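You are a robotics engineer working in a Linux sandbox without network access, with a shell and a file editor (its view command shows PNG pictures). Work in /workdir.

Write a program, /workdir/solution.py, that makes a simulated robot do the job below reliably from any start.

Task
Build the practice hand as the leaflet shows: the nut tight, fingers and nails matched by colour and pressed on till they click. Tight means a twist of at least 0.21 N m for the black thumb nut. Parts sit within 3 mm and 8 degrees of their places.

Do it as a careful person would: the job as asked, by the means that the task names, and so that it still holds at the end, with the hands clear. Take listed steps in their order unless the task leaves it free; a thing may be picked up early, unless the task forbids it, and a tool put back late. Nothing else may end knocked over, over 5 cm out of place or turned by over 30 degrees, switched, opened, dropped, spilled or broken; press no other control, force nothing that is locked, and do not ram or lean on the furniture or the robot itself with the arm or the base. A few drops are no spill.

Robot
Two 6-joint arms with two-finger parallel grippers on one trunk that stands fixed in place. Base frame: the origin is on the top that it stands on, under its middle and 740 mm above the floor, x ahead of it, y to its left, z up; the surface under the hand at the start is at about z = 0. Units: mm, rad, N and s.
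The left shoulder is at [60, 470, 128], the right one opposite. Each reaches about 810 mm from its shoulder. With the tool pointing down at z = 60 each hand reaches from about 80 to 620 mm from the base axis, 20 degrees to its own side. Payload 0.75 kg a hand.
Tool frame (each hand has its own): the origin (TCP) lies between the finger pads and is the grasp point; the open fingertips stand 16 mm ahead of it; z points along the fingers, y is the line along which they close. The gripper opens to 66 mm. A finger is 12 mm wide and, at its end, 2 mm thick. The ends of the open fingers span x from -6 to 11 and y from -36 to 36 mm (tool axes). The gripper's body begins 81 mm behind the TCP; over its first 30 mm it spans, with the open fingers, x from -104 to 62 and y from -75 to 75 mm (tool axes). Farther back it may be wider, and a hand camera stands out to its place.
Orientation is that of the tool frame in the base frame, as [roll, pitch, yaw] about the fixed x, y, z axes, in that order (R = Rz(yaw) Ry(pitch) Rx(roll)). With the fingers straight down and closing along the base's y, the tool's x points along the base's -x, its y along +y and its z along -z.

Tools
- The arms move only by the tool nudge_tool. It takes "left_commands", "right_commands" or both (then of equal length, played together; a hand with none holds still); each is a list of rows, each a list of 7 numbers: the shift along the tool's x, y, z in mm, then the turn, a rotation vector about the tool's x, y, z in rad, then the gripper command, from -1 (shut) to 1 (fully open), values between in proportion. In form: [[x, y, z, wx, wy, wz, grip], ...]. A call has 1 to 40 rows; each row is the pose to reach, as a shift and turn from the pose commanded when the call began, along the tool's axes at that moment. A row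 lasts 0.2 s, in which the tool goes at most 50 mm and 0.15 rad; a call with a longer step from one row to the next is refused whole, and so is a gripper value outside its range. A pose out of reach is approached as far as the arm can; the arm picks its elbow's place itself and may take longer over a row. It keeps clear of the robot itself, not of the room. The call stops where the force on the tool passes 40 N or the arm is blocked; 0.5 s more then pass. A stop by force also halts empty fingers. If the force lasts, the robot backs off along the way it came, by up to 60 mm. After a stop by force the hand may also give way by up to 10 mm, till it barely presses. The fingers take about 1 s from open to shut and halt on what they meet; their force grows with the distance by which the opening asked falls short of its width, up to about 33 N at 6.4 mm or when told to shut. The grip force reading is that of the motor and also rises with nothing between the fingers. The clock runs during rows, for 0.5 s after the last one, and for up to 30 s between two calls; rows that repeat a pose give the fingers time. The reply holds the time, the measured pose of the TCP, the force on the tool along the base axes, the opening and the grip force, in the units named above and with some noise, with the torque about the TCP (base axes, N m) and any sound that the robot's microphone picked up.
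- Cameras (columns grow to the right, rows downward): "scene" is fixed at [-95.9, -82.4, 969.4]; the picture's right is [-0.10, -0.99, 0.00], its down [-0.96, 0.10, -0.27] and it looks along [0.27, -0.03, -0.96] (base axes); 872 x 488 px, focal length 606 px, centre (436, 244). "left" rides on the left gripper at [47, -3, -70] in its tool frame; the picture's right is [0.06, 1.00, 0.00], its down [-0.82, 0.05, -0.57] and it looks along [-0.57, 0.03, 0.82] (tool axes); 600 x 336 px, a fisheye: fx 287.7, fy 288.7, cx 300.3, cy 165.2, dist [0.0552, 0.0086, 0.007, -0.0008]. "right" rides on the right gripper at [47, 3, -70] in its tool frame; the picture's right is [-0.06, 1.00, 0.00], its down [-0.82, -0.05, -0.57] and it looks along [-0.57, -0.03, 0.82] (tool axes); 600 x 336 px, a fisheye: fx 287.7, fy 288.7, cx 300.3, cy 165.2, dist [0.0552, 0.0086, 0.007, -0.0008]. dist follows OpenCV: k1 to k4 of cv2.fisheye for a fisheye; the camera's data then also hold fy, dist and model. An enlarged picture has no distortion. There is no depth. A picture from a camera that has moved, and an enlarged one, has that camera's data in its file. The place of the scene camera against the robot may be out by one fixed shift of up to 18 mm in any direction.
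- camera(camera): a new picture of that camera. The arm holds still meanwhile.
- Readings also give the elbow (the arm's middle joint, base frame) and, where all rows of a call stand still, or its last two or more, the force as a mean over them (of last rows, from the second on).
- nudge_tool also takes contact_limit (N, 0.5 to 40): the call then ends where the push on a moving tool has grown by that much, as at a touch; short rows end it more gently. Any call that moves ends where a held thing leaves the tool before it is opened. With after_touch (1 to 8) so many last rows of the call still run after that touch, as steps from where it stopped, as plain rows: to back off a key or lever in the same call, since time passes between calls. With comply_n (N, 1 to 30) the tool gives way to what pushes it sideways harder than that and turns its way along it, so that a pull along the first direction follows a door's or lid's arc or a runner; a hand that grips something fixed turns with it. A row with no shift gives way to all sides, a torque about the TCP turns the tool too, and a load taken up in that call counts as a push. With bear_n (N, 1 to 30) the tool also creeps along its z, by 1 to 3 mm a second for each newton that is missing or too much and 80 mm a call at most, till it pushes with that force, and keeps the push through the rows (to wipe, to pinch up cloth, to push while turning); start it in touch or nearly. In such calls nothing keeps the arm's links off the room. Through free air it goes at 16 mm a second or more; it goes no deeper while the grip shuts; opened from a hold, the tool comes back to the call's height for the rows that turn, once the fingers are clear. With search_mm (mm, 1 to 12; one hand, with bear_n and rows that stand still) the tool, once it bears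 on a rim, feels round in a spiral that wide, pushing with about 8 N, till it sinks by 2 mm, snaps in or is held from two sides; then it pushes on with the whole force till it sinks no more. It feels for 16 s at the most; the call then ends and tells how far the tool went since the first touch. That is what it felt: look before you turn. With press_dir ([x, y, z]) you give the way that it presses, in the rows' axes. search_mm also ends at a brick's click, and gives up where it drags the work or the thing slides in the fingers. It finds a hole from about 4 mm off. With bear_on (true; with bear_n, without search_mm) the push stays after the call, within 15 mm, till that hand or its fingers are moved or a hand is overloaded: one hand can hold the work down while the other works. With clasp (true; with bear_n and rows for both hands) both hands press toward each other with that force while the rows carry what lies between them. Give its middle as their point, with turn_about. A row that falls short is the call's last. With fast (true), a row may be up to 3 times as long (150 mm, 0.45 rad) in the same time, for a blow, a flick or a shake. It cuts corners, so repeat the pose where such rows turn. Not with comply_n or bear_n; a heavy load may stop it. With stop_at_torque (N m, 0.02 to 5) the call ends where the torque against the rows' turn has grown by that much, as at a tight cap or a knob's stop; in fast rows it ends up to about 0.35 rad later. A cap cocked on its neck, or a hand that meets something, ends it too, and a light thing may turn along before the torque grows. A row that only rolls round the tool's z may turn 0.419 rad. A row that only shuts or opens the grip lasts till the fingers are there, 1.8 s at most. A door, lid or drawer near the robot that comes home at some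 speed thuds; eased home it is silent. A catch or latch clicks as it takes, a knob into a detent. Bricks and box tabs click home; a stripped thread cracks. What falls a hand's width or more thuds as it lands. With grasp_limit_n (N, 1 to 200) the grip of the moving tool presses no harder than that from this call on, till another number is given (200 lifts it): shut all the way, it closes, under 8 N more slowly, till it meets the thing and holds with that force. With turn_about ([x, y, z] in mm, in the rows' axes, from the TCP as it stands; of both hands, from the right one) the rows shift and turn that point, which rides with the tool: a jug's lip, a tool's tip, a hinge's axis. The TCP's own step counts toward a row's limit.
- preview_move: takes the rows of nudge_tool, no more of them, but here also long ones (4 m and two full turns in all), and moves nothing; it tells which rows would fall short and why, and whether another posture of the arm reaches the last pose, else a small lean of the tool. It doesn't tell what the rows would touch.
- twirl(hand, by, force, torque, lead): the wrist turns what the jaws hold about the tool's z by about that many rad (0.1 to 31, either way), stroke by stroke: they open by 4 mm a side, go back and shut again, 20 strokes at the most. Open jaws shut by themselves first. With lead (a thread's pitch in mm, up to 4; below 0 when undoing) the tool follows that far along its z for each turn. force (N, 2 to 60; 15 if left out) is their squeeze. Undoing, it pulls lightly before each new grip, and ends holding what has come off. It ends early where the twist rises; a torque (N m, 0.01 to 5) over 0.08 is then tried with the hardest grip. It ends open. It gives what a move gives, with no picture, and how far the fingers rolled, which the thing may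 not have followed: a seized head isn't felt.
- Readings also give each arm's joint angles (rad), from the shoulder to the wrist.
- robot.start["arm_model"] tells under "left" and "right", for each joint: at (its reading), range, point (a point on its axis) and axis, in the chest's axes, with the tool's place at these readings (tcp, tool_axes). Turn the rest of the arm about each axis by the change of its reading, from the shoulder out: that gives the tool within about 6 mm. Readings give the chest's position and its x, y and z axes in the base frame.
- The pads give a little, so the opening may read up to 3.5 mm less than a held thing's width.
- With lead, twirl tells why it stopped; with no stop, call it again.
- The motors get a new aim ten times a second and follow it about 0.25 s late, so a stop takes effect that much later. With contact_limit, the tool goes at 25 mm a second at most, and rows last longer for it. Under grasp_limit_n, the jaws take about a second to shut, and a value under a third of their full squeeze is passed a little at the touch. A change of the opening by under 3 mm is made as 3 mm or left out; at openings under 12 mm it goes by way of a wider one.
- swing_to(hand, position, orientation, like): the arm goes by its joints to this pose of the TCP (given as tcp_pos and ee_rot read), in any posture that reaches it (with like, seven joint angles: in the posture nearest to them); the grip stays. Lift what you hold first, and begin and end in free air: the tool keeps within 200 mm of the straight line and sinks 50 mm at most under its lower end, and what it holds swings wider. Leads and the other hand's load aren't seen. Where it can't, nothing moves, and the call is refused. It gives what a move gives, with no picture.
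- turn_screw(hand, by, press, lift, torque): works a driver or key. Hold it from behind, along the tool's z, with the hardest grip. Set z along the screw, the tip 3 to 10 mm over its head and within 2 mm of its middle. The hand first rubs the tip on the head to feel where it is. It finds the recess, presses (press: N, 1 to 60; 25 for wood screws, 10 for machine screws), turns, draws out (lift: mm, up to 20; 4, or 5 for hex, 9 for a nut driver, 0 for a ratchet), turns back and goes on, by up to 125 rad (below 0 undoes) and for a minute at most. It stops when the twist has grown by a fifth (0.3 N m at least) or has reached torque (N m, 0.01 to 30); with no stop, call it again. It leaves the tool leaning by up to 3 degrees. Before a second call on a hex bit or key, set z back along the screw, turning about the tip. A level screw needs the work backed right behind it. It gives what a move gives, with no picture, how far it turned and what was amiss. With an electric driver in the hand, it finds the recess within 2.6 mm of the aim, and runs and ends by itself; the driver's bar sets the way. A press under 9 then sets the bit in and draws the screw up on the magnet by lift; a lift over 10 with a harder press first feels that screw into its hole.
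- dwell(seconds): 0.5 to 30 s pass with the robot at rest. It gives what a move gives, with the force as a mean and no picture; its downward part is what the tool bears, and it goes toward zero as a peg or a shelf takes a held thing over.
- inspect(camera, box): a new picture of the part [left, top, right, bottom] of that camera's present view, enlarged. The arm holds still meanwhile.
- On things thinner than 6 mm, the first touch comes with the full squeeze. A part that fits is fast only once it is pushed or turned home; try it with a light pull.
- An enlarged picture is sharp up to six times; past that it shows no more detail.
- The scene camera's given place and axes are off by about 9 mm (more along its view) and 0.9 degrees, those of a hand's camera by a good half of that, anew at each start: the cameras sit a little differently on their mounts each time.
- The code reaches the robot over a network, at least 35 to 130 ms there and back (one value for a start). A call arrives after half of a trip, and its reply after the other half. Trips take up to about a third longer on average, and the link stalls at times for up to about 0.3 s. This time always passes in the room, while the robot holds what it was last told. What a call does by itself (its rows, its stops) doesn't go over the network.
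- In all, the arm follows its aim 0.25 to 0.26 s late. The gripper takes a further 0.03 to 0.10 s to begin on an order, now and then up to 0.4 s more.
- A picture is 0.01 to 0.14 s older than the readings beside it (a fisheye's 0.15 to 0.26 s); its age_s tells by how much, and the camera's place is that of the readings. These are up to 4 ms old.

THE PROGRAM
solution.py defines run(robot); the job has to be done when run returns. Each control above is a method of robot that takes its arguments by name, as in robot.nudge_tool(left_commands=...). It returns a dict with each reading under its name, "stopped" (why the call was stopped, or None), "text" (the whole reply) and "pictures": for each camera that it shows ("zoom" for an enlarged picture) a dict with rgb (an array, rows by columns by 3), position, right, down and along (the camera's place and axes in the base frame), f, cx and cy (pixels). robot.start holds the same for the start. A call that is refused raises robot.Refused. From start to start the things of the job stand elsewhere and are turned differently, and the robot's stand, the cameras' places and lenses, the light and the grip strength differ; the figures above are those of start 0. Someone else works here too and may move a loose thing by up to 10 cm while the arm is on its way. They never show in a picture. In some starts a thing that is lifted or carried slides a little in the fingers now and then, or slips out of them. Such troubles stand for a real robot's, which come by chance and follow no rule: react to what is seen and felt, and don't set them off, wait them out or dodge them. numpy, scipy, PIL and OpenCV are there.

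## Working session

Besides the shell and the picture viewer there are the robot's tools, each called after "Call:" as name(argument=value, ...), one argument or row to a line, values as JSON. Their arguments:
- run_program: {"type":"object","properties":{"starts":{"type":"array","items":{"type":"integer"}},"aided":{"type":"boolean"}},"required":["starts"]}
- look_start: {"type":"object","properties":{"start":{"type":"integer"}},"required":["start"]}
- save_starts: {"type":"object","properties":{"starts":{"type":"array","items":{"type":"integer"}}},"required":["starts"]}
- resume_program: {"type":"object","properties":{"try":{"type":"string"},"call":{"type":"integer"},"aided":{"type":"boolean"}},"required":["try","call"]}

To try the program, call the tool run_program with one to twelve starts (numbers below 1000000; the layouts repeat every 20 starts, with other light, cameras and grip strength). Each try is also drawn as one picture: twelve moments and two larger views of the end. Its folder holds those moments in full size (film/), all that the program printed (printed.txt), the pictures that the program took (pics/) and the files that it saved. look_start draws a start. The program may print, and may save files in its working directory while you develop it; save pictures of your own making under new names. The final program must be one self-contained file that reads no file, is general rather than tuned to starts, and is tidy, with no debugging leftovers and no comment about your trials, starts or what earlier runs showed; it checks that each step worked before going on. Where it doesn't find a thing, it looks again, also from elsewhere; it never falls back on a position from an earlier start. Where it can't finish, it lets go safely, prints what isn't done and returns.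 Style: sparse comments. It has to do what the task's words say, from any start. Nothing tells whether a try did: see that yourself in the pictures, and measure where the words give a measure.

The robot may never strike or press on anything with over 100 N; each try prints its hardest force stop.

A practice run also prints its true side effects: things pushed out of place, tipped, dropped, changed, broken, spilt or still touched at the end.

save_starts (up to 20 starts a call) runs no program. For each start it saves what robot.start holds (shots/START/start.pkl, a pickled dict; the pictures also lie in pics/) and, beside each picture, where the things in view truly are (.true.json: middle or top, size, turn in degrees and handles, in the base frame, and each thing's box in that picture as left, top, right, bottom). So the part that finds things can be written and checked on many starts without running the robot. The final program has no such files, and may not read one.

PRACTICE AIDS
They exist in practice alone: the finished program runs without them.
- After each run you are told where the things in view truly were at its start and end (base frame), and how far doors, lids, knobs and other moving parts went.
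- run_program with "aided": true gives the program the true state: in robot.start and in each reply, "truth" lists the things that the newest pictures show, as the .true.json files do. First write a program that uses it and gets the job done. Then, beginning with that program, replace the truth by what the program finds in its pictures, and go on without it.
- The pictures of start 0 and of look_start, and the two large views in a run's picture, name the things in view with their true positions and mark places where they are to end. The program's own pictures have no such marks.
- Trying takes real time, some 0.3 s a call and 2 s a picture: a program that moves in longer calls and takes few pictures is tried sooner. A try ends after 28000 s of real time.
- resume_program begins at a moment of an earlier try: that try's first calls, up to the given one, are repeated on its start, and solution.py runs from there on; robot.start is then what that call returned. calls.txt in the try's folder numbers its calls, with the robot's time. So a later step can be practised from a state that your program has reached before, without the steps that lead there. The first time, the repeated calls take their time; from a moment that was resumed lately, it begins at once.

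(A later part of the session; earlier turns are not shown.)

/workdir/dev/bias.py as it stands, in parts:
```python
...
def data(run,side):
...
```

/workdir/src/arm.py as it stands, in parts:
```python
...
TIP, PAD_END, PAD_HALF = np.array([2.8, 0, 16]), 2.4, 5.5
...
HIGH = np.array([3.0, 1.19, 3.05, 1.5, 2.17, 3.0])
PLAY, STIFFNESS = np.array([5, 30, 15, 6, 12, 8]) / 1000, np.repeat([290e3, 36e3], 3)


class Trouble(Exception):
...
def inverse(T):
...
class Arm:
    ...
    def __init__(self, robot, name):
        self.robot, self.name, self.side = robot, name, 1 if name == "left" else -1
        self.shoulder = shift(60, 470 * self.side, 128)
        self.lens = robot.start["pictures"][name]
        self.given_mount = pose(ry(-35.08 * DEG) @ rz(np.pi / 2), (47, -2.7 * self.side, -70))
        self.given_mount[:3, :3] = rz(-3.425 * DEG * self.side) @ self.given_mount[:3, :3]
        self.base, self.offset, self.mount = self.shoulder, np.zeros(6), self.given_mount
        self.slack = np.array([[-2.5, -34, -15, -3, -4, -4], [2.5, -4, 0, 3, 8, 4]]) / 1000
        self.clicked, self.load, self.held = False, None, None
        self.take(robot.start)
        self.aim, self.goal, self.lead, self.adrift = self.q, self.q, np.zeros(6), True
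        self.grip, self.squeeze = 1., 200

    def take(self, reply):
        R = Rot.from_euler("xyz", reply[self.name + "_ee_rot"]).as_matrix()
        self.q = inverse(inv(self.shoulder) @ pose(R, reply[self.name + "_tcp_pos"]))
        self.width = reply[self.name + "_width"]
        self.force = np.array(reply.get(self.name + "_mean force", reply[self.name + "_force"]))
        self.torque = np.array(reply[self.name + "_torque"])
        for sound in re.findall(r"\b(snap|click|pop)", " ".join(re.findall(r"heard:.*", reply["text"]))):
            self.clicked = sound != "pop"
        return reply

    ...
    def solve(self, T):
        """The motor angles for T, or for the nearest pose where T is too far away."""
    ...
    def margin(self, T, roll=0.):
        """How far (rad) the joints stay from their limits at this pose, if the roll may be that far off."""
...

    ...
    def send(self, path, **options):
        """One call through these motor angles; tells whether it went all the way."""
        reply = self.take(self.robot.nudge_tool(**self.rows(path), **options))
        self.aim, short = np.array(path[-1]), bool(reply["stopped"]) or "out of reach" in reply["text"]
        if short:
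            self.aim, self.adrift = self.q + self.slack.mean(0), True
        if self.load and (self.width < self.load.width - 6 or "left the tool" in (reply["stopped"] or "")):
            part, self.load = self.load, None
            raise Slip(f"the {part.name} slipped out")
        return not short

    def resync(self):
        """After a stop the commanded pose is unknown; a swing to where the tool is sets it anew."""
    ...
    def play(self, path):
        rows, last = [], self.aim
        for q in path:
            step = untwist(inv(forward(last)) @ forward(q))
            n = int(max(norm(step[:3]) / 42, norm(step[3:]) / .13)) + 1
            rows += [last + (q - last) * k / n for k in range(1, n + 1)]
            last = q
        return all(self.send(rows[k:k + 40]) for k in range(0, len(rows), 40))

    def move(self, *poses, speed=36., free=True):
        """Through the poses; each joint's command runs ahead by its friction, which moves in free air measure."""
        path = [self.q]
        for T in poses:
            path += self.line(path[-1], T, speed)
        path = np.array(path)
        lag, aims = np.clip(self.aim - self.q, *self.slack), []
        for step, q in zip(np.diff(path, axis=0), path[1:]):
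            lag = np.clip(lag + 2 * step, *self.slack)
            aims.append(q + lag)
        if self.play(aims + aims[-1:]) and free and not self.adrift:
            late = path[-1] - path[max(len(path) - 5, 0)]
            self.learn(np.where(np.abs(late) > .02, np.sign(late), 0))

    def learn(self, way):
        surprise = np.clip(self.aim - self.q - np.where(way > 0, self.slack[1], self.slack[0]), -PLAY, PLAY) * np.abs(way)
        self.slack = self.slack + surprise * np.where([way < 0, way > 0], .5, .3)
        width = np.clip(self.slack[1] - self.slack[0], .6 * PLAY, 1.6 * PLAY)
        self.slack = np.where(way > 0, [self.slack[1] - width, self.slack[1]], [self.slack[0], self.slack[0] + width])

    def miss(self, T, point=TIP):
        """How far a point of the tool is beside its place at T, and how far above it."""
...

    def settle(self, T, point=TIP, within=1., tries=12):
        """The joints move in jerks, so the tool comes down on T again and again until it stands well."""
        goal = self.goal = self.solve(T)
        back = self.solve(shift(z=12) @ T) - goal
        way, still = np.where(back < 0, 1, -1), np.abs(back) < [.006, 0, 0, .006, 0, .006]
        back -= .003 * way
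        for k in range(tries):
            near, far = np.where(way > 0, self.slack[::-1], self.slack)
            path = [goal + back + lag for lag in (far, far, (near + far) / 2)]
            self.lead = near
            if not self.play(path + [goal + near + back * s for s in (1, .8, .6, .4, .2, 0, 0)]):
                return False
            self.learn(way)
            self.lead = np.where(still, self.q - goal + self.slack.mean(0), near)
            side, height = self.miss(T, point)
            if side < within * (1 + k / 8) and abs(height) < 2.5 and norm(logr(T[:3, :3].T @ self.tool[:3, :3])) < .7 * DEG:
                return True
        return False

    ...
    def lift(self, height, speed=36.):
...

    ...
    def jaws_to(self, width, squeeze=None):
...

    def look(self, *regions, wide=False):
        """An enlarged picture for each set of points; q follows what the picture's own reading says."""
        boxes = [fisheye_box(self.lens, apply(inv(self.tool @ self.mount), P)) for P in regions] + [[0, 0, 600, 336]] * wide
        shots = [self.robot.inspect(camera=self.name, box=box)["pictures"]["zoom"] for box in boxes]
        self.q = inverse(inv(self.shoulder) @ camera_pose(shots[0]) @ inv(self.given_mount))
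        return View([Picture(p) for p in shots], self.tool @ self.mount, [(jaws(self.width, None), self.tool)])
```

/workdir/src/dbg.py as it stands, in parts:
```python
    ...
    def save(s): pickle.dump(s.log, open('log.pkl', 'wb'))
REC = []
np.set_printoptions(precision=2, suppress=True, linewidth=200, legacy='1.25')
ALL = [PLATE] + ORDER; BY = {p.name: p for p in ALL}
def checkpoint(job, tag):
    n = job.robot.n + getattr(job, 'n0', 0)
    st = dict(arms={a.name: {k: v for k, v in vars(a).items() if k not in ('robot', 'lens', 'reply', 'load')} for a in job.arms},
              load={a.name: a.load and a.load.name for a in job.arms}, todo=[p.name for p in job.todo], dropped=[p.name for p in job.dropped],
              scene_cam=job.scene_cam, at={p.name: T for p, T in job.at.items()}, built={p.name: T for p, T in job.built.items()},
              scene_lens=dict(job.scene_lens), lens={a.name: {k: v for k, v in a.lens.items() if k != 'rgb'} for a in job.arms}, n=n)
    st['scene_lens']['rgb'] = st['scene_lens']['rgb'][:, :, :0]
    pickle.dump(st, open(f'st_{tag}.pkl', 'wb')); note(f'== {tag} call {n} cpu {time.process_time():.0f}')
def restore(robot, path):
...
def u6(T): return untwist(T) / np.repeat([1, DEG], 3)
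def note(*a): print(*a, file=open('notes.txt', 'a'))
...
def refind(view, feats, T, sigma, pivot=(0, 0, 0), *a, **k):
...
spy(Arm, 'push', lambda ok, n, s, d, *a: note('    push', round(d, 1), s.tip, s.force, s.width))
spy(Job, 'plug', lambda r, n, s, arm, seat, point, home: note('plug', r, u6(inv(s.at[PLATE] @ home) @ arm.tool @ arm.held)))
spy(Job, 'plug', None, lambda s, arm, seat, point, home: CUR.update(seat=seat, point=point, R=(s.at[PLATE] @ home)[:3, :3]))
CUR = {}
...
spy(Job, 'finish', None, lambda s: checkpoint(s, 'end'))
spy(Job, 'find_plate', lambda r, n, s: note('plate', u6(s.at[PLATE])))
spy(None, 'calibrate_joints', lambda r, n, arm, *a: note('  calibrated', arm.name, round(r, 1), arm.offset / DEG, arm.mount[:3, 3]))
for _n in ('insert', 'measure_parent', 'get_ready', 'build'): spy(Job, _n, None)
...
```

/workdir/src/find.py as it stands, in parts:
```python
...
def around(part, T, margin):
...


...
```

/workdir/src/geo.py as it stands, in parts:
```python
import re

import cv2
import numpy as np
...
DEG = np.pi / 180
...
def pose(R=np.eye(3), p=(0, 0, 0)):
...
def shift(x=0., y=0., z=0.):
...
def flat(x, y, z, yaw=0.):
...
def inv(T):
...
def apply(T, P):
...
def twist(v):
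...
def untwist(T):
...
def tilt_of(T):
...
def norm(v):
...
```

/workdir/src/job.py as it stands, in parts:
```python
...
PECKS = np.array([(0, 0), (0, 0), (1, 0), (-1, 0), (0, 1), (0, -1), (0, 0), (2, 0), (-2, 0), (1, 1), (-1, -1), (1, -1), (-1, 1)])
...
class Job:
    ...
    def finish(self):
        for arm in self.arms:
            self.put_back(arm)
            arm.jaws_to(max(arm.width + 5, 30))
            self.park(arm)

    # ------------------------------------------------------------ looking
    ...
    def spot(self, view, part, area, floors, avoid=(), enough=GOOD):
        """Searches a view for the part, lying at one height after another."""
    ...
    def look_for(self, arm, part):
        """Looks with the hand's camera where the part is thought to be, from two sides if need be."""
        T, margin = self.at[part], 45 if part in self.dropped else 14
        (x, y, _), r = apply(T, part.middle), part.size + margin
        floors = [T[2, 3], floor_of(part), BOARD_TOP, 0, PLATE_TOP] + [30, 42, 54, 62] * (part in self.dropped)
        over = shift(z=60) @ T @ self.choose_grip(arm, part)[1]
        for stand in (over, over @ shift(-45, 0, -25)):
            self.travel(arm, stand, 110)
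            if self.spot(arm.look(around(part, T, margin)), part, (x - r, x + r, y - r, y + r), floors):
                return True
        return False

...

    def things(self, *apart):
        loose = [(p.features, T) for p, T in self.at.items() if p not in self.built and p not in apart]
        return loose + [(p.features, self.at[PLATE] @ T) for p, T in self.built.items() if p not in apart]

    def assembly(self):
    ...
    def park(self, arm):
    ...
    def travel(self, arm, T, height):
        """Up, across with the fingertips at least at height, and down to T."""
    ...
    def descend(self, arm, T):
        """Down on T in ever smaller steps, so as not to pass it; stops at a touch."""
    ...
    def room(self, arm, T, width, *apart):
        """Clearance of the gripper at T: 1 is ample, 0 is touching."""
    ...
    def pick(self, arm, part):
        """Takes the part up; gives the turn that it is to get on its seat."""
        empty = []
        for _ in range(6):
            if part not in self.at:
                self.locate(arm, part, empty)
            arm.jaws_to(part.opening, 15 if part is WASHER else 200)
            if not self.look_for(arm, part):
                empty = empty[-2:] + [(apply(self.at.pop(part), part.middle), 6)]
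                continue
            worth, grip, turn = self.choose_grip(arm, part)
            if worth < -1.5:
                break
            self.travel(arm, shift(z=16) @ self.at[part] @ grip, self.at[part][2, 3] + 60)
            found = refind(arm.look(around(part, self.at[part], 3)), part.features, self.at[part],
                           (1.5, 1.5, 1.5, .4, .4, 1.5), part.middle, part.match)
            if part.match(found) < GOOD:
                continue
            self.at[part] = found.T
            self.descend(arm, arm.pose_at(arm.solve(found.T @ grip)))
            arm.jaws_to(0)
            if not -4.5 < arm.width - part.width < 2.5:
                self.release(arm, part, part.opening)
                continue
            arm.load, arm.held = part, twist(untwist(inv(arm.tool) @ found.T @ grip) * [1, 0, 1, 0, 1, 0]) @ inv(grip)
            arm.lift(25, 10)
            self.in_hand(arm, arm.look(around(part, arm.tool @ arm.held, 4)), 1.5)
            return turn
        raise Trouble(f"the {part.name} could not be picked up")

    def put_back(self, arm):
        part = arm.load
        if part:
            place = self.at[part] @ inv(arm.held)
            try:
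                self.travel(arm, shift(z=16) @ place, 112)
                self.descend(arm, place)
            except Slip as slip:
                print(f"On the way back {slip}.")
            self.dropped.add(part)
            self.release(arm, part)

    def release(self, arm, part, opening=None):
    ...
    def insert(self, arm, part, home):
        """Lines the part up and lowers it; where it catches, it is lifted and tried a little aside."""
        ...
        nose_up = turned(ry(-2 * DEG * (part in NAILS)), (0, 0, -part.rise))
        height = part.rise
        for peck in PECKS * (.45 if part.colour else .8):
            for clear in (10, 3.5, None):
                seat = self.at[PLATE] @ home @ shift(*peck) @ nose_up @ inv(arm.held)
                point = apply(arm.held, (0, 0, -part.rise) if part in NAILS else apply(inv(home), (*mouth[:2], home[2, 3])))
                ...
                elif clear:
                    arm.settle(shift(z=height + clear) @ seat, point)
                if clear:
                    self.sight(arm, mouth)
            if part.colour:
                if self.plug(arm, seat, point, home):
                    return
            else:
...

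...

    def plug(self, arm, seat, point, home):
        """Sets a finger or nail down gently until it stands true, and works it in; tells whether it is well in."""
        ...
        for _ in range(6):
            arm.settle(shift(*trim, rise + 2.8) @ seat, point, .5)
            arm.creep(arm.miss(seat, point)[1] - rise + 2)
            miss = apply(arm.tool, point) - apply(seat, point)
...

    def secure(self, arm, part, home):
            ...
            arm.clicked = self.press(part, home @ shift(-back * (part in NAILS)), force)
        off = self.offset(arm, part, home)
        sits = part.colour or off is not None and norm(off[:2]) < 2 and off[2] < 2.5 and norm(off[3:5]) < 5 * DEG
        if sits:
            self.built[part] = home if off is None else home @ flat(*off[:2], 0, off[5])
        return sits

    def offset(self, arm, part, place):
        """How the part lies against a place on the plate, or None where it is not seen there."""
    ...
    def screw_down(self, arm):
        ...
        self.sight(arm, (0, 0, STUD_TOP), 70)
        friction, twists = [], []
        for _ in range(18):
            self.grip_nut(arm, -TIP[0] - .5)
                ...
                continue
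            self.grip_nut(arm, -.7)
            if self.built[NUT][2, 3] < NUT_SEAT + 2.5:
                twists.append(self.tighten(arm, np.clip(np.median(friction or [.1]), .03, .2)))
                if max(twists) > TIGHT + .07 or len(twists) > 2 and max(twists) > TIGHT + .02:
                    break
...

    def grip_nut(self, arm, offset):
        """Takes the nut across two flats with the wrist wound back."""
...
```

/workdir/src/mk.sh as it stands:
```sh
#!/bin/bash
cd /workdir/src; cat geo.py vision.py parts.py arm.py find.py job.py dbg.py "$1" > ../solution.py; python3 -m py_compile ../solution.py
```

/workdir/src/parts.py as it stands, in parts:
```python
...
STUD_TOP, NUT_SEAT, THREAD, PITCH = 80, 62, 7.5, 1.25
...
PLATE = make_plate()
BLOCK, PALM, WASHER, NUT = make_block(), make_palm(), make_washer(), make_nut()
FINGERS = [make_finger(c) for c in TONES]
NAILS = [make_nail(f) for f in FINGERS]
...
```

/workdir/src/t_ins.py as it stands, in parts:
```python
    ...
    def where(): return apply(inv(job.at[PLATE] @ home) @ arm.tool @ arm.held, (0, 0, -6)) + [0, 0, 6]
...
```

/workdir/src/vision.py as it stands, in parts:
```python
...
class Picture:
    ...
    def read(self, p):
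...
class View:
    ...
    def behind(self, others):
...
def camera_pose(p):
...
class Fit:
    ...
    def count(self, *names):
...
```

```bash
cd /workdir/src; python3 - <<'E'
def sub(f,pairs):
    s=open(f).read()
    for a,b in pairs:
        assert s.count(a)==1,(f,a,s.count(a))
        s=s.replace(a,b)
    open(f,'w').write(s)
sub('geo.py',[("import re\n","import re\nimport time\n")])
sub('arm.py',[
("""np.repeat([290e3, 36e3], 3)
""","""np.repeat([290e3, 36e3], 3)
SAG = np.array([[-8, -42, -20, -12, -12, -10], [12, -4, 8, 14, 14, 14]]) / 1000
"""),
("""    load is the part in the jaws, and held its pose in the tool's frame.\"\"\"""",
 """    slack: the least and most that aim leads q by. bias: how the tool's readings differ from the pictures' data.
    load is the part in the jaws, held its pose in the tool's frame, and grasp the tool's pose on it as planned.\"\"\""""),
("""        self.clicked, self.load, self.held = False, None, None
""","""        self.clicked, self.load, self.held, self.grasp = False, None, None, None
        self.bias, self.gaps = np.zeros(6), []
"""),
("""        R = Rot.from_euler("xyz", reply[self.name + "_ee_rot"]).as_matrix()
        self.q = inverse(inv(self.shoulder) @ pose(R, reply[self.name + "_tcp_pos"]))
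        self.width = reply[self.name + "_width"]
""","""        self.read = pose(Rot.from_euler("xyz", reply[self.name + "_ee_rot"]).as_matrix(), reply[self.name + "_tcp_pos"])
        self.q = inverse(inv(self.shoulder) @ shift(*self.bias[:3]) @ self.read @ shift(*self.bias[3:]))
        self.width, self.stopped = reply[self.name + "_width"], reply.get("stopped")
"""),
("""bool(reply["stopped"]) or "out of reach" """,'''bool(self.stopped) or "out of reach" '''),
("""in (reply["stopped"] or "")):""","""in (self.stopped or "")):"""),
("""            n = int(max(norm(step[:3]) / 42, norm(step[3:]) / .13)) + 1
""","""            n = int(max(norm(step[:3]) / 40, norm(step[3:]) / .13, np.abs(q - last).max() / .13)) + 1
"""),
("""        if self.play(aims + aims[-1:]) and free and not self.adrift:
            late = path[-1] - path[max(len(path) - 5, 0)]
            self.learn(np.where(np.abs(late) > .02, np.sign(late), 0))
""","""        if self.play(aims + aims[-1:] * 2) and free and not self.adrift:
            late = path[-1] - path[max(len(path) - 5, 0)]
            self.learn(np.where(np.abs(late) > .02, np.sign(late), 0))
        elif self.stopped:
            raise Trouble(f"the {self.name} hand was held up on its way")
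"""),
("""[self.slack[0], self.slack[0] + width])
""","""[self.slack[0], self.slack[0] + width])
        self.slack += np.clip(self.slack.mean(0), *SAG) - self.slack.mean(0)
"""),
("""    def settle(self, T, point=TIP, within=1., tries=12):
        \"\"\"The joints move in jerks, so the tool comes down on T again and again until it stands well.\"\"\"
        goal = self.goal = self.solve(T)
        back = self.solve(shift(z=12) @ T) - goal
        way, still = np.where(back < 0, 1, -1), np.abs(back) < [.006, 0, 0, .006, 0, .006]
        back -= .003 * way
        for k in range(tries):
""","""    def settle(self, T, point=TIP, within=1., aside=(0, 0)):
        \"\"\"The joints move in jerks, so the tool comes down on T, from aside, again and again until it stands well.\"\"\"
        if self.adrift:
            self.lift(15)
            self.resync()
        goal = self.goal = self.solve(T)
        up, back = (self.solve(shift(*d, 12) @ T) - goal for d in ((0, 0), aside))
        still = np.abs(up) < [.006, 0, 0, .006, 0, .006]
        way = np.where(np.where(still, back, up) < 0, 1, -1)
        back = -way * (np.maximum(-way * back, 0) + .003)
        for k in range(12):
"""),
("""(1, .8, .6, .4, .2, 0, 0)]):
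""","""(1, .8, .6, .4, .2, 0, 0)]) or self.force[2] > 24:
"""),
("""        \"\"\"An enlarged picture for each set of points; q follows what the picture's own reading says.\"\"\"
""","""        \"\"\"An enlarged picture for each set of points; q follows what the picture's own reading says.\"\"\"
        time.sleep(.35)  # a picture is older than its readings, so the arm has to be at rest
"""),
("""        self.q = inverse(inv(self.shoulder) @ camera_pose(shots[0]) @ inv(self.given_mount))
""","""        T = camera_pose(shots[0]) @ inv(self.given_mount)
        self.q = inverse(inv(self.shoulder) @ T)
        self.gaps.append((np.c_[np.eye(3), T[:3, :3]], (T - self.read)[:3, 3]))
        A, gaps = map(np.concatenate, zip(*self.gaps))
        self.bias = least_squares(lambda x: np.r_[A @ x - gaps, .2 * x], self.bias, loss="soft_l1", f_scale=.2).x
"""),
])
sub('job.py',[
("""        for arm in self.arms:
            self.put_back(arm)
            arm.jaws_to(max(arm.width + 5, 30))
            self.park(arm)
""","""        for arm in self.arms * 2:
            try:
                self.put_back(arm)
                arm.jaws_to(max(arm.width, 36))
                self.park(arm)
            except (Trouble, self.robot.Refused) as trouble:
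                print(f"While clearing away: {trouble}.")
"""),
("""            if self.spot(arm.look(around(part, T, margin)), part, (x - r, x + r, y - r, y + r), floors):
""","""            view = arm.look(around(part, T, margin)).behind([(self.assembly(), self.at[PLATE])])
            if self.spot(view, part, (x - r, x + r, y - r, y + r), floors):
"""),
("""    def things(self, *apart):""","""    def check_hold(self, arm):
        part = arm.load
        slid = norm(apply(inv(arm.held), TIP) - apply(arm.grasp, TIP))
        if tilt_of(arm.grasp @ arm.held) > (22 if part in NAILS else 13) * DEG or slid > 3 + part.size / 18 + 2 * (part in NAILS):
            raise Trouble(f"the {part.name} has shifted in the jaws")

    def things(self, *apart):"""),
("""            found = refind(arm.look(around(part, self.at[part], 3)), part.features, self.at[part],
                           (1.5, 1.5, 1.5, .4, .4, 1.5), part.middle, part.match)
""","""            view = arm.look(around(part, self.at[part], 3)).behind([(self.assembly(), self.at[PLATE])])
            found = refind(view, part.features, self.at[part], (1.5, 1.5, 1.5, .4, .4, 1.5), part.middle, part.match)
"""),
("""            arm.load, arm.held = part, twist(untwist(inv(arm.tool) @ found.T @ grip) * [1, 0, 1, 0, 1, 0]) @ inv(grip)
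""","""            arm.load, arm.grasp = part, grip
            arm.held = twist(untwist(inv(arm.tool) @ found.T @ grip) * [1, 0, 1, 0, 1, 0]) @ inv(grip)
"""),
("""1.5)
            return turn
""","""1.5)
            self.check_hold(arm)
            return turn
"""),
("""        part = arm.load
        if part:
            place = self.at[part] @ inv(arm.held)
            try:
                self.travel(arm, shift(z=16) @ place, 112)
                self.descend(arm, place)
            except Slip as slip:
                print(f"On the way back {slip}.")
            self.dropped.add(part)
            self.release(arm, part)
""","""        \"\"\"Sets the held part down where it lay, as level as the room there allows.\"\"\"
        part = arm.load
        if not part:
            return
        for share in (1, .7, .4, 0):
            T = self.at[part] @ arm.grasp @ twist(share * untwist(inv(arm.held @ arm.grasp)))
            T = shift(z=apply(self.at[part], part.hull)[:, 2].min() - apply(T @ arm.held, part.hull)[:, 2].min()) @ T
            if arm.margin(T) > 0 and self.room(arm, T, part.width, part) > .3:
                break
        try:
            self.travel(arm, shift(z=16) @ T, 112)
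            self.descend(arm, T)
        except Trouble as trouble:
            print(f"On the way back: {trouble}.")
        self.dropped.add(part)
        self.release(arm, part)
"""),
("""        height = part.rise
        for peck in PECKS * (.45 if part.colour else .8):
            for clear in (10, 3.5, None):
""","""        height, aside = part.rise, 4 * (part in FINGERS) * (self.at[PLATE] @ home)[:2, 0]  # away from the palm's edge
        for peck in PECKS * (.45 if part.colour else .8):
            for clear in (3.5, None) if part.colour else (10, 3.5, None):
                self.check_hold(arm)
"""),
("""                    arm.settle(shift(z=height + clear) @ seat, point)
""","""                    arm.settle(shift(*aside / 2, height + clear) @ seat, point, 1, aside)
"""),
("""self.plug(arm, seat, point, home):""","""self.plug(arm, seat, point, home, aside):"""),
("""def plug(self, arm, seat, point, home):""","""def plug(self, arm, seat, point, home, aside):"""),
("""@ seat, point, .5)
""","""@ seat, point, .5, aside)
"""),
("""        off = self.offset(arm, part, home)
        sits = part.colour or off is not None and norm(off[:2]) < 2 and off[2] < 2.5 and norm(off[3:5]) < 5 * DEG
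        if sits:
            self.built[part] = home if off is None else home @ flat(*off[:2], 0, off[5])
        return sits
""","""        for _ in range(2):
            off = self.offset(arm, part, home)
            if part.colour or off is not None and norm(off[:2]) < 2.5 and off[2] < 2.8 and norm(off[3:5]) < 6 * DEG:
                self.built[part] = home if off is None else home @ flat(*off[:2], 0, off[5])
                return True
            arm.lift(20)
        return False
"""),
("""        friction, twists = [], []
""","""        friction, twists, stops = [], [], 0
"""),
("""            self.grip_nut(arm, -.7)
            if self.built[NUT][2, 3] < NUT_SEAT + 2.5:
""","""            self.grip_nut(arm, -.7)
            stops += 1
            if self.built[NUT][2, 3] < NUT_SEAT + 2.5 or stops > 2:
"""),
])
sub('dbg.py',[("lambda r, n, s, arm, seat, point, home: note('plug'","lambda r, n, s, arm, seat, point, home, *a: note('plug'"),
("lambda s, arm, seat, point, home: CUR","lambda s, arm, seat, point, home, *a: CUR"),
("note('plate', u6(s.at[PLATE])))","note('plate', u6(s.at[PLATE])))\nspy(Job, 'put_back', None, lambda s, arm: arm.load and note('put_back', arm.load.name, u6(arm.grasp @ arm.held)))"),
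("note(f'== {tag} call {n} cpu {time.process_time():.0f}')","note(f'== {tag} call {n} cpu {time.process_time():.0f} wall {time.time() - T0:.0f}', *[a.bias for a in job.arms])"),
("REC = []\n","REC, T0 = [], time.time()\n")])
E
./mk.sh t_none.py && echo ok; grep -h "picked .* nail" ../runs/050_*/notes.txt | cut -c1-110 | head -30; python3 -c "
import pickle; s=pickle.load(open('/workdir/shots/0/start.pkl','rb')); print(s.keys())"
```

```text
ok
picked blue nail width 14.0 tip in part [-0.51 -0.13  0.79] tilt 2.0 camera x 1.0
picked green nail width 14.0 tip in part [-0.44 -0.12  1.05] tilt 2.5 camera x 1.0
picked yellow nail width 14.0 tip in part [-1.12 -0.11  1.61] tilt 2.1 camera x 1.0
picked orange nail width 14.0 tip in part [-0.15 -0.08  1.62] tilt 0.6 camera x 1.0
picked pink nail width 14.0 tip in part [-1.33 -0.01  1.37] tilt 1.4 camera x 1.0
picked blue nail width 14.2 tip in part [ 4.73 -0.01  2.43] tilt 10.9 camera x 0.98
picked green nail width 14.2 tip in part [0.01 0.03 0.67] tilt 0.9 camera x 1.0
picked yellow nail width 14.2 tip in part [0.83 0.09 1.72] tilt 1.4 camera x 1.0
picked orange nail width 14.2 tip in part [0.42 0.03 1.5 ] tilt 0.8 camera x 1.0
picked pink nail width 14.2 tip in part [-0.04  0.05  0.96] tilt 1.1 camera x 1.0
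picked blue nail width 13.9 tip in part [ 0.53 -0.03  1.15] tilt 1.2 camera x 1.0
picked green nail width 13.9 tip in part [ 0.03 -0.08  0.68] tilt 1.3 camera x 1.0
picked orange nail width 13.9 tip in part [ 0.86 -0.06  0.61] tilt 1.0 camera x 1.0
picked pink nail width 13.9 tip in part [ 0.22 -0.02  0.92] tilt 1.2 camera x 1.0
picked blue nail width 14.1 tip in part [-0.24  0.05  0.6 ] tilt 1.8 camera x 1.0
picked green nail width 14.1 tip in part [ 1.79 -0.    1.24] tilt 1.6 camera x 1.0
picked yellow nail width 14.1 tip in part [ 0.48 -0.2   0.04] tilt 4.9 camera x 1.0
picked orange nail width 14.1 tip in part [0.99 0.01 1.19] tilt 1.5 camera x 1.0
picked pink nail width 14.1 tip in part [1.9  0.05 2.07] tilt 1.7 camera x 1.0
picked blue nail width 14.0 tip in part [-0.04 -0.14  0.81] tilt 1.5 camera x 1.0
picked green nail width 14.0 tip in part [-0.9   0.   -0.49] tilt 0.9 camera x 1.0
picked yellow nail width 14.0 tip in part [0.49 0.04 1.86] tilt 0.7 camera x 1.0
picked orange nail width 14.0 tip in part [1.39 0.01 1.48] tilt 1.2 camera x 1.0
picked pink nail width 14.0 tip in part [2.33 0.03 0.88] tilt 1.6 camera x 1.0
dict_keys(['stopped', 'text', 't', 'left_tcp_pos', 'left_ee_rot', 'left_force', 'left_torque', 'left_width', 'left_grasp_force', 'left_joint angles', 'left_elbow', 'right_tcp_pos', 'right_ee_rot', 'right_force', 'right_torque', 'right_width', 'right_grasp_force', 'right_joint angles', 'right_elbow', 'chest position', 'chest axes', 'pictures', 'arm_model'])
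```

```bash
cd /workdir/src; wc -l *.py; cat mk.sh final.sh; ls /workdir/runs | tail -20
```

```text
   268 arm.py
   239 arm_v2.py
   243 arm_v3.py
   253 arm_v4.py
   114 dbg.py
   136 find.py
   116 geo.py
   562 job.py
   343 job_old.py
   474 job_v2.py
   508 job_v3.py
   540 job_v4.py
     2 lib.py
   149 parts.py
    30 t_all.py
    28 t_blk.py
    10 t_cal.py
    11 t_fin.py
    19 t_id.py
    17 t_id2.py
    26 t_id3.py
    19 t_ins.py
     4 t_nail.py
     1 t_none.py
    10 t_nut.py
    13 t_nut2.py
    28 t_palm.py
     9 t_palm2.py
    18 t_peg.py
    20 t_prs.py
    20 t_pv.py
    18 t_tip.py
   320 vision.py
  4568 total
#!/bin/bash
cd /workdir/src; cat geo.py vision.py parts.py arm.py find.py job.py dbg.py "$1" > ../solution.py; python3 -m py_compile ../solution.py
#!/bin/bash
cd /workdir/src; cat geo.py vision.py parts.py arm.py find.py job.py > ../solution.py; python3 -m py_compile ../solution.py
045_start9
046_start9
047_start9
048_start1
048_start2
048_start5
048_start7
049_start5
050_start0
050_start1
050_start10
050_start16
050_start18
050_start2
050_start3
050_start4
050_start5
050_start6
050_start7
050_start8
```

```bash
cd /workdir/src; cat arm.py
```

```text
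# ---------------------------------------------------------------- the arms

DOWN = pose(np.diag([-1., 1, -1]))
TIP, PAD_END, PAD_HALF = np.array([2.8, 0, 16]), 2.4, 5.5
UPPER, FORE, HAND, CROOK = np.hypot(60, 300), 300, 200, np.arctan2(60, 300)
LOW = np.array([-3.0, -1.75, .45, -1.5, .15, -3.0])
HIGH = np.array([3.0, 1.19, 3.05, 1.5, 2.17, 3.0])
PLAY, STIFFNESS = np.array([5, 30, 15, 6, 12, 8]) / 1000, np.repeat([290e3, 36e3], 3)
SAG = np.array([[-8, -42, -20, -12, -12, -10], [12, -4, 8, 14, 14, 14]]) / 1000


class Trouble(Exception):
    pass


class Slip(Trouble):
    pass


def forward(q):
    """The tool's pose from the shoulder."""
    return (pose(rz(q[0]) @ ry(q[1])) @ pose(ry(q[2]), (60, 0, 300)) @ shift(z=FORE)
            @ pose(rz(q[3]) @ ry(q[4]) @ rz(q[5])) @ shift(z=HAND))


def inverse(T):
    x, y, z = T[:3, 3] - HAND * T[:3, 2]
    bend = np.arccos(np.clip((x * x + y * y + z * z - UPPER ** 2 - FORE ** 2) / (2 * UPPER * FORE), -1, 1))
    waist, elbow = np.arctan2(y, x), bend + CROOK
    shoulder = np.arctan2(np.hypot(x, y), z) - np.arctan2(FORE * np.sin(bend), UPPER + FORE * np.cos(bend)) - CROOK
    M = (rz(waist) @ ry(shoulder + elbow)).T @ T[:3, :3]
    return np.array([waist, shoulder, elbow, np.arctan2(M[1, 2], M[0, 2]), np.arccos(np.clip(M[2, 2], -1, 1)),
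                     np.arctan2(M[2, 1], -M[2, 0])])


def down(x, y, z, yaw=0., lean=0.):
    """Tool pose with the fingertips at x, y, z; at yaw 0 the camera is on the -x side, and lean lowers it."""
    return flat(x, y, z, yaw) @ pose(ry(-lean)) @ DOWN @ shift(*-TIP)


def overhang(lean):
    """How far the pads' lowest corner lies below the fingertips."""
    return PAD_END * np.cos(lean) + PAD_HALF * abs(np.sin(lean))


class Arm:
    """q: motor angles as read; aim: as commanded. base, offset and mount turn them into true poses.
    slack: the least and most that aim leads q by. bias: how the tool's readings differ from the pictures' data.
    load is the part in the jaws, held its pose in the tool's frame, and grasp the tool's pose on it as planned."""

    def __init__(self, robot, name):
        self.robot, self.name, self.side = robot, name, 1 if name == "left" else -1
        self.shoulder = shift(60, 470 * self.side, 128)
        self.lens = robot.start["pictures"][name]
        self.given_mount = pose(ry(-35.08 * DEG) @ rz(np.pi / 2), (47, -2.7 * self.side, -70))
        self.given_mount[:3, :3] = rz(-3.425 * DEG * self.side) @ self.given_mount[:3, :3]
        self.base, self.offset, self.mount = self.shoulder, np.zeros(6), self.given_mount
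        self.slack = np.array([[-2.5, -34, -15, -3, -4, -4], [2.5, -4, 0, 3, 8, 4]]) / 1000
        self.clicked, self.load, self.held, self.grasp = False, None, None, None
        self.bias, self.gaps = np.zeros(6), []
        self.take(robot.start)
        self.aim, self.goal, self.lead, self.adrift = self.q, self.q, np.zeros(6), True
        self.grip, self.squeeze = 1., 200

    def take(self, reply):
        self.read = pose(Rot.from_euler("xyz", reply[self.name + "_ee_rot"]).as_matrix(), reply[self.name + "_tcp_pos"])
        self.q = inverse(inv(self.shoulder) @ shift(*self.bias[:3]) @ self.read @ shift(*self.bias[3:]))
        self.width, self.stopped = reply[self.name + "_width"], reply.get("stopped")
        self.force = np.array(reply.get(self.name + "_mean force", reply[self.name + "_force"]))
        self.torque = np.array(reply[self.name + "_torque"])
        for sound in re.findall(r"\b(snap|click|pop)", " ".join(re.findall(r"heard:.*", reply["text"]))):
            self.clicked = sound != "pop"
        return reply

    def pose_at(self, q):
        return self.base @ forward(q + self.offset)

    @property
    def tool(self):
        return self.pose_at(self.q)

    @property
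    def tip(self):
        return apply(self.tool, TIP)

    def solve(self, T):
        """The motor angles for T, or for the nearest pose where T is too far away."""
        T = inv(self.base) @ T
        wrist = apply(T, (0, 0, -HAND))
        reach = norm(apply(forward(LOW + self.offset), (0, 0, -HAND)))
        q = inverse(shift(*wrist * min(reach / norm(wrist) - 1, 0)) @ T) - self.offset
        q[5] = wrap(q[5])
        if min(abs(q[5]), abs(self.q[5])) > 2.93:
            q[5] = self.q[5] + wrap(q[5] - self.q[5])
        return np.clip(q, LOW - .01, HIGH + .01)

    def margin(self, T, roll=0.):
        """How far (rad) the joints stay from their limits at this pose, if the roll may be that far off."""
        q = inverse(inv(self.base) @ T) - self.offset
        q[5] = max(abs(wrap(q[5])) - roll, 0)
        return min(np.minimum(q - LOW, HIGH - q).min(), q[2] + self.offset[2] - LOW[2])

    def rows(self, path):
        back, turn, rows = inv(forward(self.aim)), np.zeros(3), []
        for q in path:
            step = untwist(back @ forward(q))
            turn = min((step[3:] - k * 2 * np.pi * unit(step[3:]) for k in (0, 1)), key=lambda v: norm(v - turn))
            rows.append(np.r_[step[:3], turn, self.grip].tolist())
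        return {self.name + "_commands": rows}

    def fits(self, T):
        """Whether the arm stays clear of the robot's own body at and round T."""
        path = [*np.linspace(self.aim, self.solve(shift(z=90) @ T), 9), *(self.solve(shift(*d) @ T) for d in ring(0, 0, -3, 6, 4))]
        return "body" not in self.robot.preview_move(**self.rows(path))["text"]

    def send(self, path, **options):
        """One call through these motor angles; tells whether it went all the way."""
        reply = self.take(self.robot.nudge_tool(**self.rows(path), **options))
        self.aim, short = np.array(path[-1]), bool(self.stopped) or "out of reach" in reply["text"]
        if short:
            self.aim, self.adrift = self.q + self.slack.mean(0), True
        if self.load and (self.width < self.load.width - 6 or "left the tool" in (self.stopped or "")):
            part, self.load = self.load, None
            raise Slip(f"the {part.name} slipped out")
        return not short

    def resync(self):
        """After a stop the commanded pose is unknown; a swing to where the tool is sets it anew."""
        if self.adrift:
            aim = np.clip(self.q + self.slack.mean(0), -3.04, 3.04)
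            T = self.shoulder @ forward(aim)
            like = np.insert(aim * ([-1, 1, 1, -1, 1, -1] if self.side > 0 else 1), 2, 0)
            try:
                self.take(self.robot.swing_to(hand=self.name, position=T[:3, 3].tolist(), like=like.tolist(),
                                              orientation=Rot.from_matrix(T[:3, :3]).as_euler("xyz").tolist()))
                self.aim, self.adrift = aim, False
            except self.robot.Refused:
                pass

    def line(self, start, T, speed):
        """Motor angles, a row each, that take the fingertips straight to T; the roll stays within its range."""
        A, goal = self.pose_at(start), self.solve(T)
        a, b = apply(A, TIP), apply(T, TIP)
        n = int(1.5 * max(norm(b - a) / speed, np.abs(goal - start).max() / .09, norm(logr(A[:3, :3].T @ T[:3, :3])) / .11)) + 1
        path = []
        for s in np.arange(1, n) / n:
            s = s * s * (3 - 2 * s)
            z = unit(A[:3, 2] * (1 - s) + T[:3, 2] * s)
            x = unit(np.cross([0, 1, .01], z))
            q = self.solve(pose(np.c_[x, np.cross(z, x), z], a * (1 - s) + b * s - TIP[2] * z))
            path.append(np.r_[q[:5], start[5] * (1 - s) + goal[5] * s])
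        return path + [goal]

    def play(self, path):
        rows, last = [], self.aim
        for q in path:
            step = untwist(inv(forward(last)) @ forward(q))
            n = int(max(norm(step[:3]) / 40, norm(step[3:]) / .13, np.abs(q - last).max() / .13)) + 1
            rows += [last + (q - last) * k / n for k in range(1, n + 1)]
            last = q
        return all(self.send(rows[k:k + 40]) for k in range(0, len(rows), 40))

    def move(self, *poses, speed=36., free=True):
        """Through the poses; each joint's command runs ahead by its friction, which moves in free air measure."""
        path = [self.q]
        for T in poses:
            path += self.line(path[-1], T, speed)
        path = np.array(path)
        lag, aims = np.clip(self.aim - self.q, *self.slack), []
        for step, q in zip(np.diff(path, axis=0), path[1:]):
            lag = np.clip(lag + 2 * step, *self.slack)
            aims.append(q + lag)
        if self.play(aims + aims[-1:] * 2) and free and not self.adrift:
            late = path[-1] - path[max(len(path) - 5, 0)]
            self.learn(np.where(np.abs(late) > .02, np.sign(late), 0))
        elif self.stopped:
            raise Trouble(f"the {self.name} hand was held up on its way")

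    def learn(self, way):
        surprise = np.clip(self.aim - self.q - np.where(way > 0, self.slack[1], self.slack[0]), -PLAY, PLAY) * np.abs(way)
        self.slack = self.slack + surprise * np.where([way < 0, way > 0], .5, .3)
        width = np.clip(self.slack[1] - self.slack[0], .6 * PLAY, 1.6 * PLAY)
        self.slack = np.where(way > 0, [self.slack[1] - width, self.slack[1]], [self.slack[0], self.slack[0] + width])
        self.slack += np.clip(self.slack.mean(0), *SAG) - self.slack.mean(0)

    def miss(self, T, point=TIP):
        """How far a point of the tool is beside its place at T, and how far above it."""
        e = apply(self.tool, point) - apply(T, point)
        return norm(e[:2]), e[2]

    def settle(self, T, point=TIP, within=1., aside=(0, 0)):
        """The joints move in jerks, so the tool comes down on T, from aside, again and again until it stands well."""
        if self.adrift:
            self.lift(15)
            self.resync()
        goal = self.goal = self.solve(T)
        up, back = (self.solve(shift(*d, 12) @ T) - goal for d in ((0, 0), aside))
        still = np.abs(up) < [.006, 0, 0, .006, 0, .006]
        way = np.where(np.where(still, back, up) < 0, 1, -1)
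        back = -way * (np.maximum(-way * back, 0) + .003)
        for k in range(12):
            near, far = np.where(way > 0, self.slack[::-1], self.slack)
            path = [goal + back + lag for lag in (far, far, (near + far) / 2)]
            self.lead = near
            if not self.play(path + [goal + near + back * s for s in (1, .8, .6, .4, .2, 0, 0)]) or self.force[2] > 24:
                return False
            self.learn(way)
            self.lead = np.where(still, self.q - goal + self.slack.mean(0), near)
            side, height = self.miss(T, point)
            if side < within * (1 + k / 8) and abs(height) < 2.5 and norm(logr(T[:3, :3].T @ self.tool[:3, :3])) < .7 * DEG:
                return True
        return False

    def sink(self, *poses, speed=2.5):
        """Goes on from where it settled, with the same lead in each joint."""
        path = [self.goal]
        for T in poses:
            change = self.solve(T) - path[-1]
            n = int(max(norm(apply(T, TIP) - apply(self.pose_at(path[-1]), TIP)) / speed, np.abs(change).max() / .03)) + 1
            path += [path[-1] + change * k / n for k in range(1, n + 1)]
        self.goal = path[-1]
        return self.play([q + self.lead for q in path[1:] + path[-1:]])

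    def creep(self, depth):
        return self.sink(shift(z=-depth) @ self.pose_at(self.goal), speed=1.5)

    def push(self, force, wobble=0.):
        """Bears straight down on what it touches: each joint's command leads by what that force bends it.
        With wobble, the wrist circles by so many rad meanwhile."""
        lever = np.array([apply(self.pose_at(self.q + d), TIP)[2] - self.tip[2] for d in np.eye(6) * 1e-4]) * 1e4
        T = self.pose_at(self.goal)
        self.goal = self.solve(shift(z=self.tip[2] - apply(T, TIP)[2]) @ T)
        aim = self.goal + self.lead - force * lever / STIFFNESS
        circle = [aim + np.r_[0, 0, 0, d] for d in ring(0, 0, 0, wobble, 8)] if wobble else []
        return self.play([(self.aim + aim) / 2, *circle, aim, aim])

    def lift(self, height, speed=36.):
        self.move(shift(z=height) @ self.tool, speed=speed, free=False)

    def rest(self):
        """Takes the lead out of the command, so that friction holds every joint where it is."""
        self.play([self.q + self.slack.mean(0)] * 2)

    def roll(self, angle, step, drop=0., **options):
        """Turns the wrist to a joint angle, going drop mm down on the way."""
        goal = self.solve(shift(z=-drop) @ self.pose_at(self.aim)) if drop else self.aim
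        path = np.linspace(self.aim, np.r_[goal[:5], angle], int(abs(angle - self.aim[5]) / step) + 2)[1:]
        return all(self.send(path[k:k + 40], **options) for k in range(0, len(path), 40))

    def jaws_to(self, width, squeeze=None):
        self.grip = float(np.clip(width / 33 - 1, -1, 1))
        options = {} if squeeze in (None, self.squeeze) else {"grasp_limit_n": squeeze}
        self.squeeze = squeeze or self.squeeze
        self.send([self.aim] * 3, **options)

    def look(self, *regions, wide=False):
        """An enlarged picture for each set of points; q follows what the picture's own reading says."""
        time.sleep(.35)  # a picture is older than its readings, so the arm has to be at rest
        boxes = [fisheye_box(self.lens, apply(inv(self.tool @ self.mount), P)) for P in regions] + [[0, 0, 600, 336]] * wide
        shots = [self.robot.inspect(camera=self.name, box=box)["pictures"]["zoom"] for box in boxes]
        T = camera_pose(shots[0]) @ inv(self.given_mount)
        self.q = inverse(inv(self.shoulder) @ T)
        self.gaps.append((np.c_[np.eye(3), T[:3, :3]], (T - self.read)[:3, 3]))
        A, gaps = map(np.concatenate, zip(*self.gaps))
        self.bias = least_squares(lambda x: np.r_[A @ x - gaps, .2 * x], self.bias, loss="soft_l1", f_scale=.2).x
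        return View([Picture(p) for p in shots], self.tool @ self.mount, [(jaws(self.width, None), self.tool)])
```

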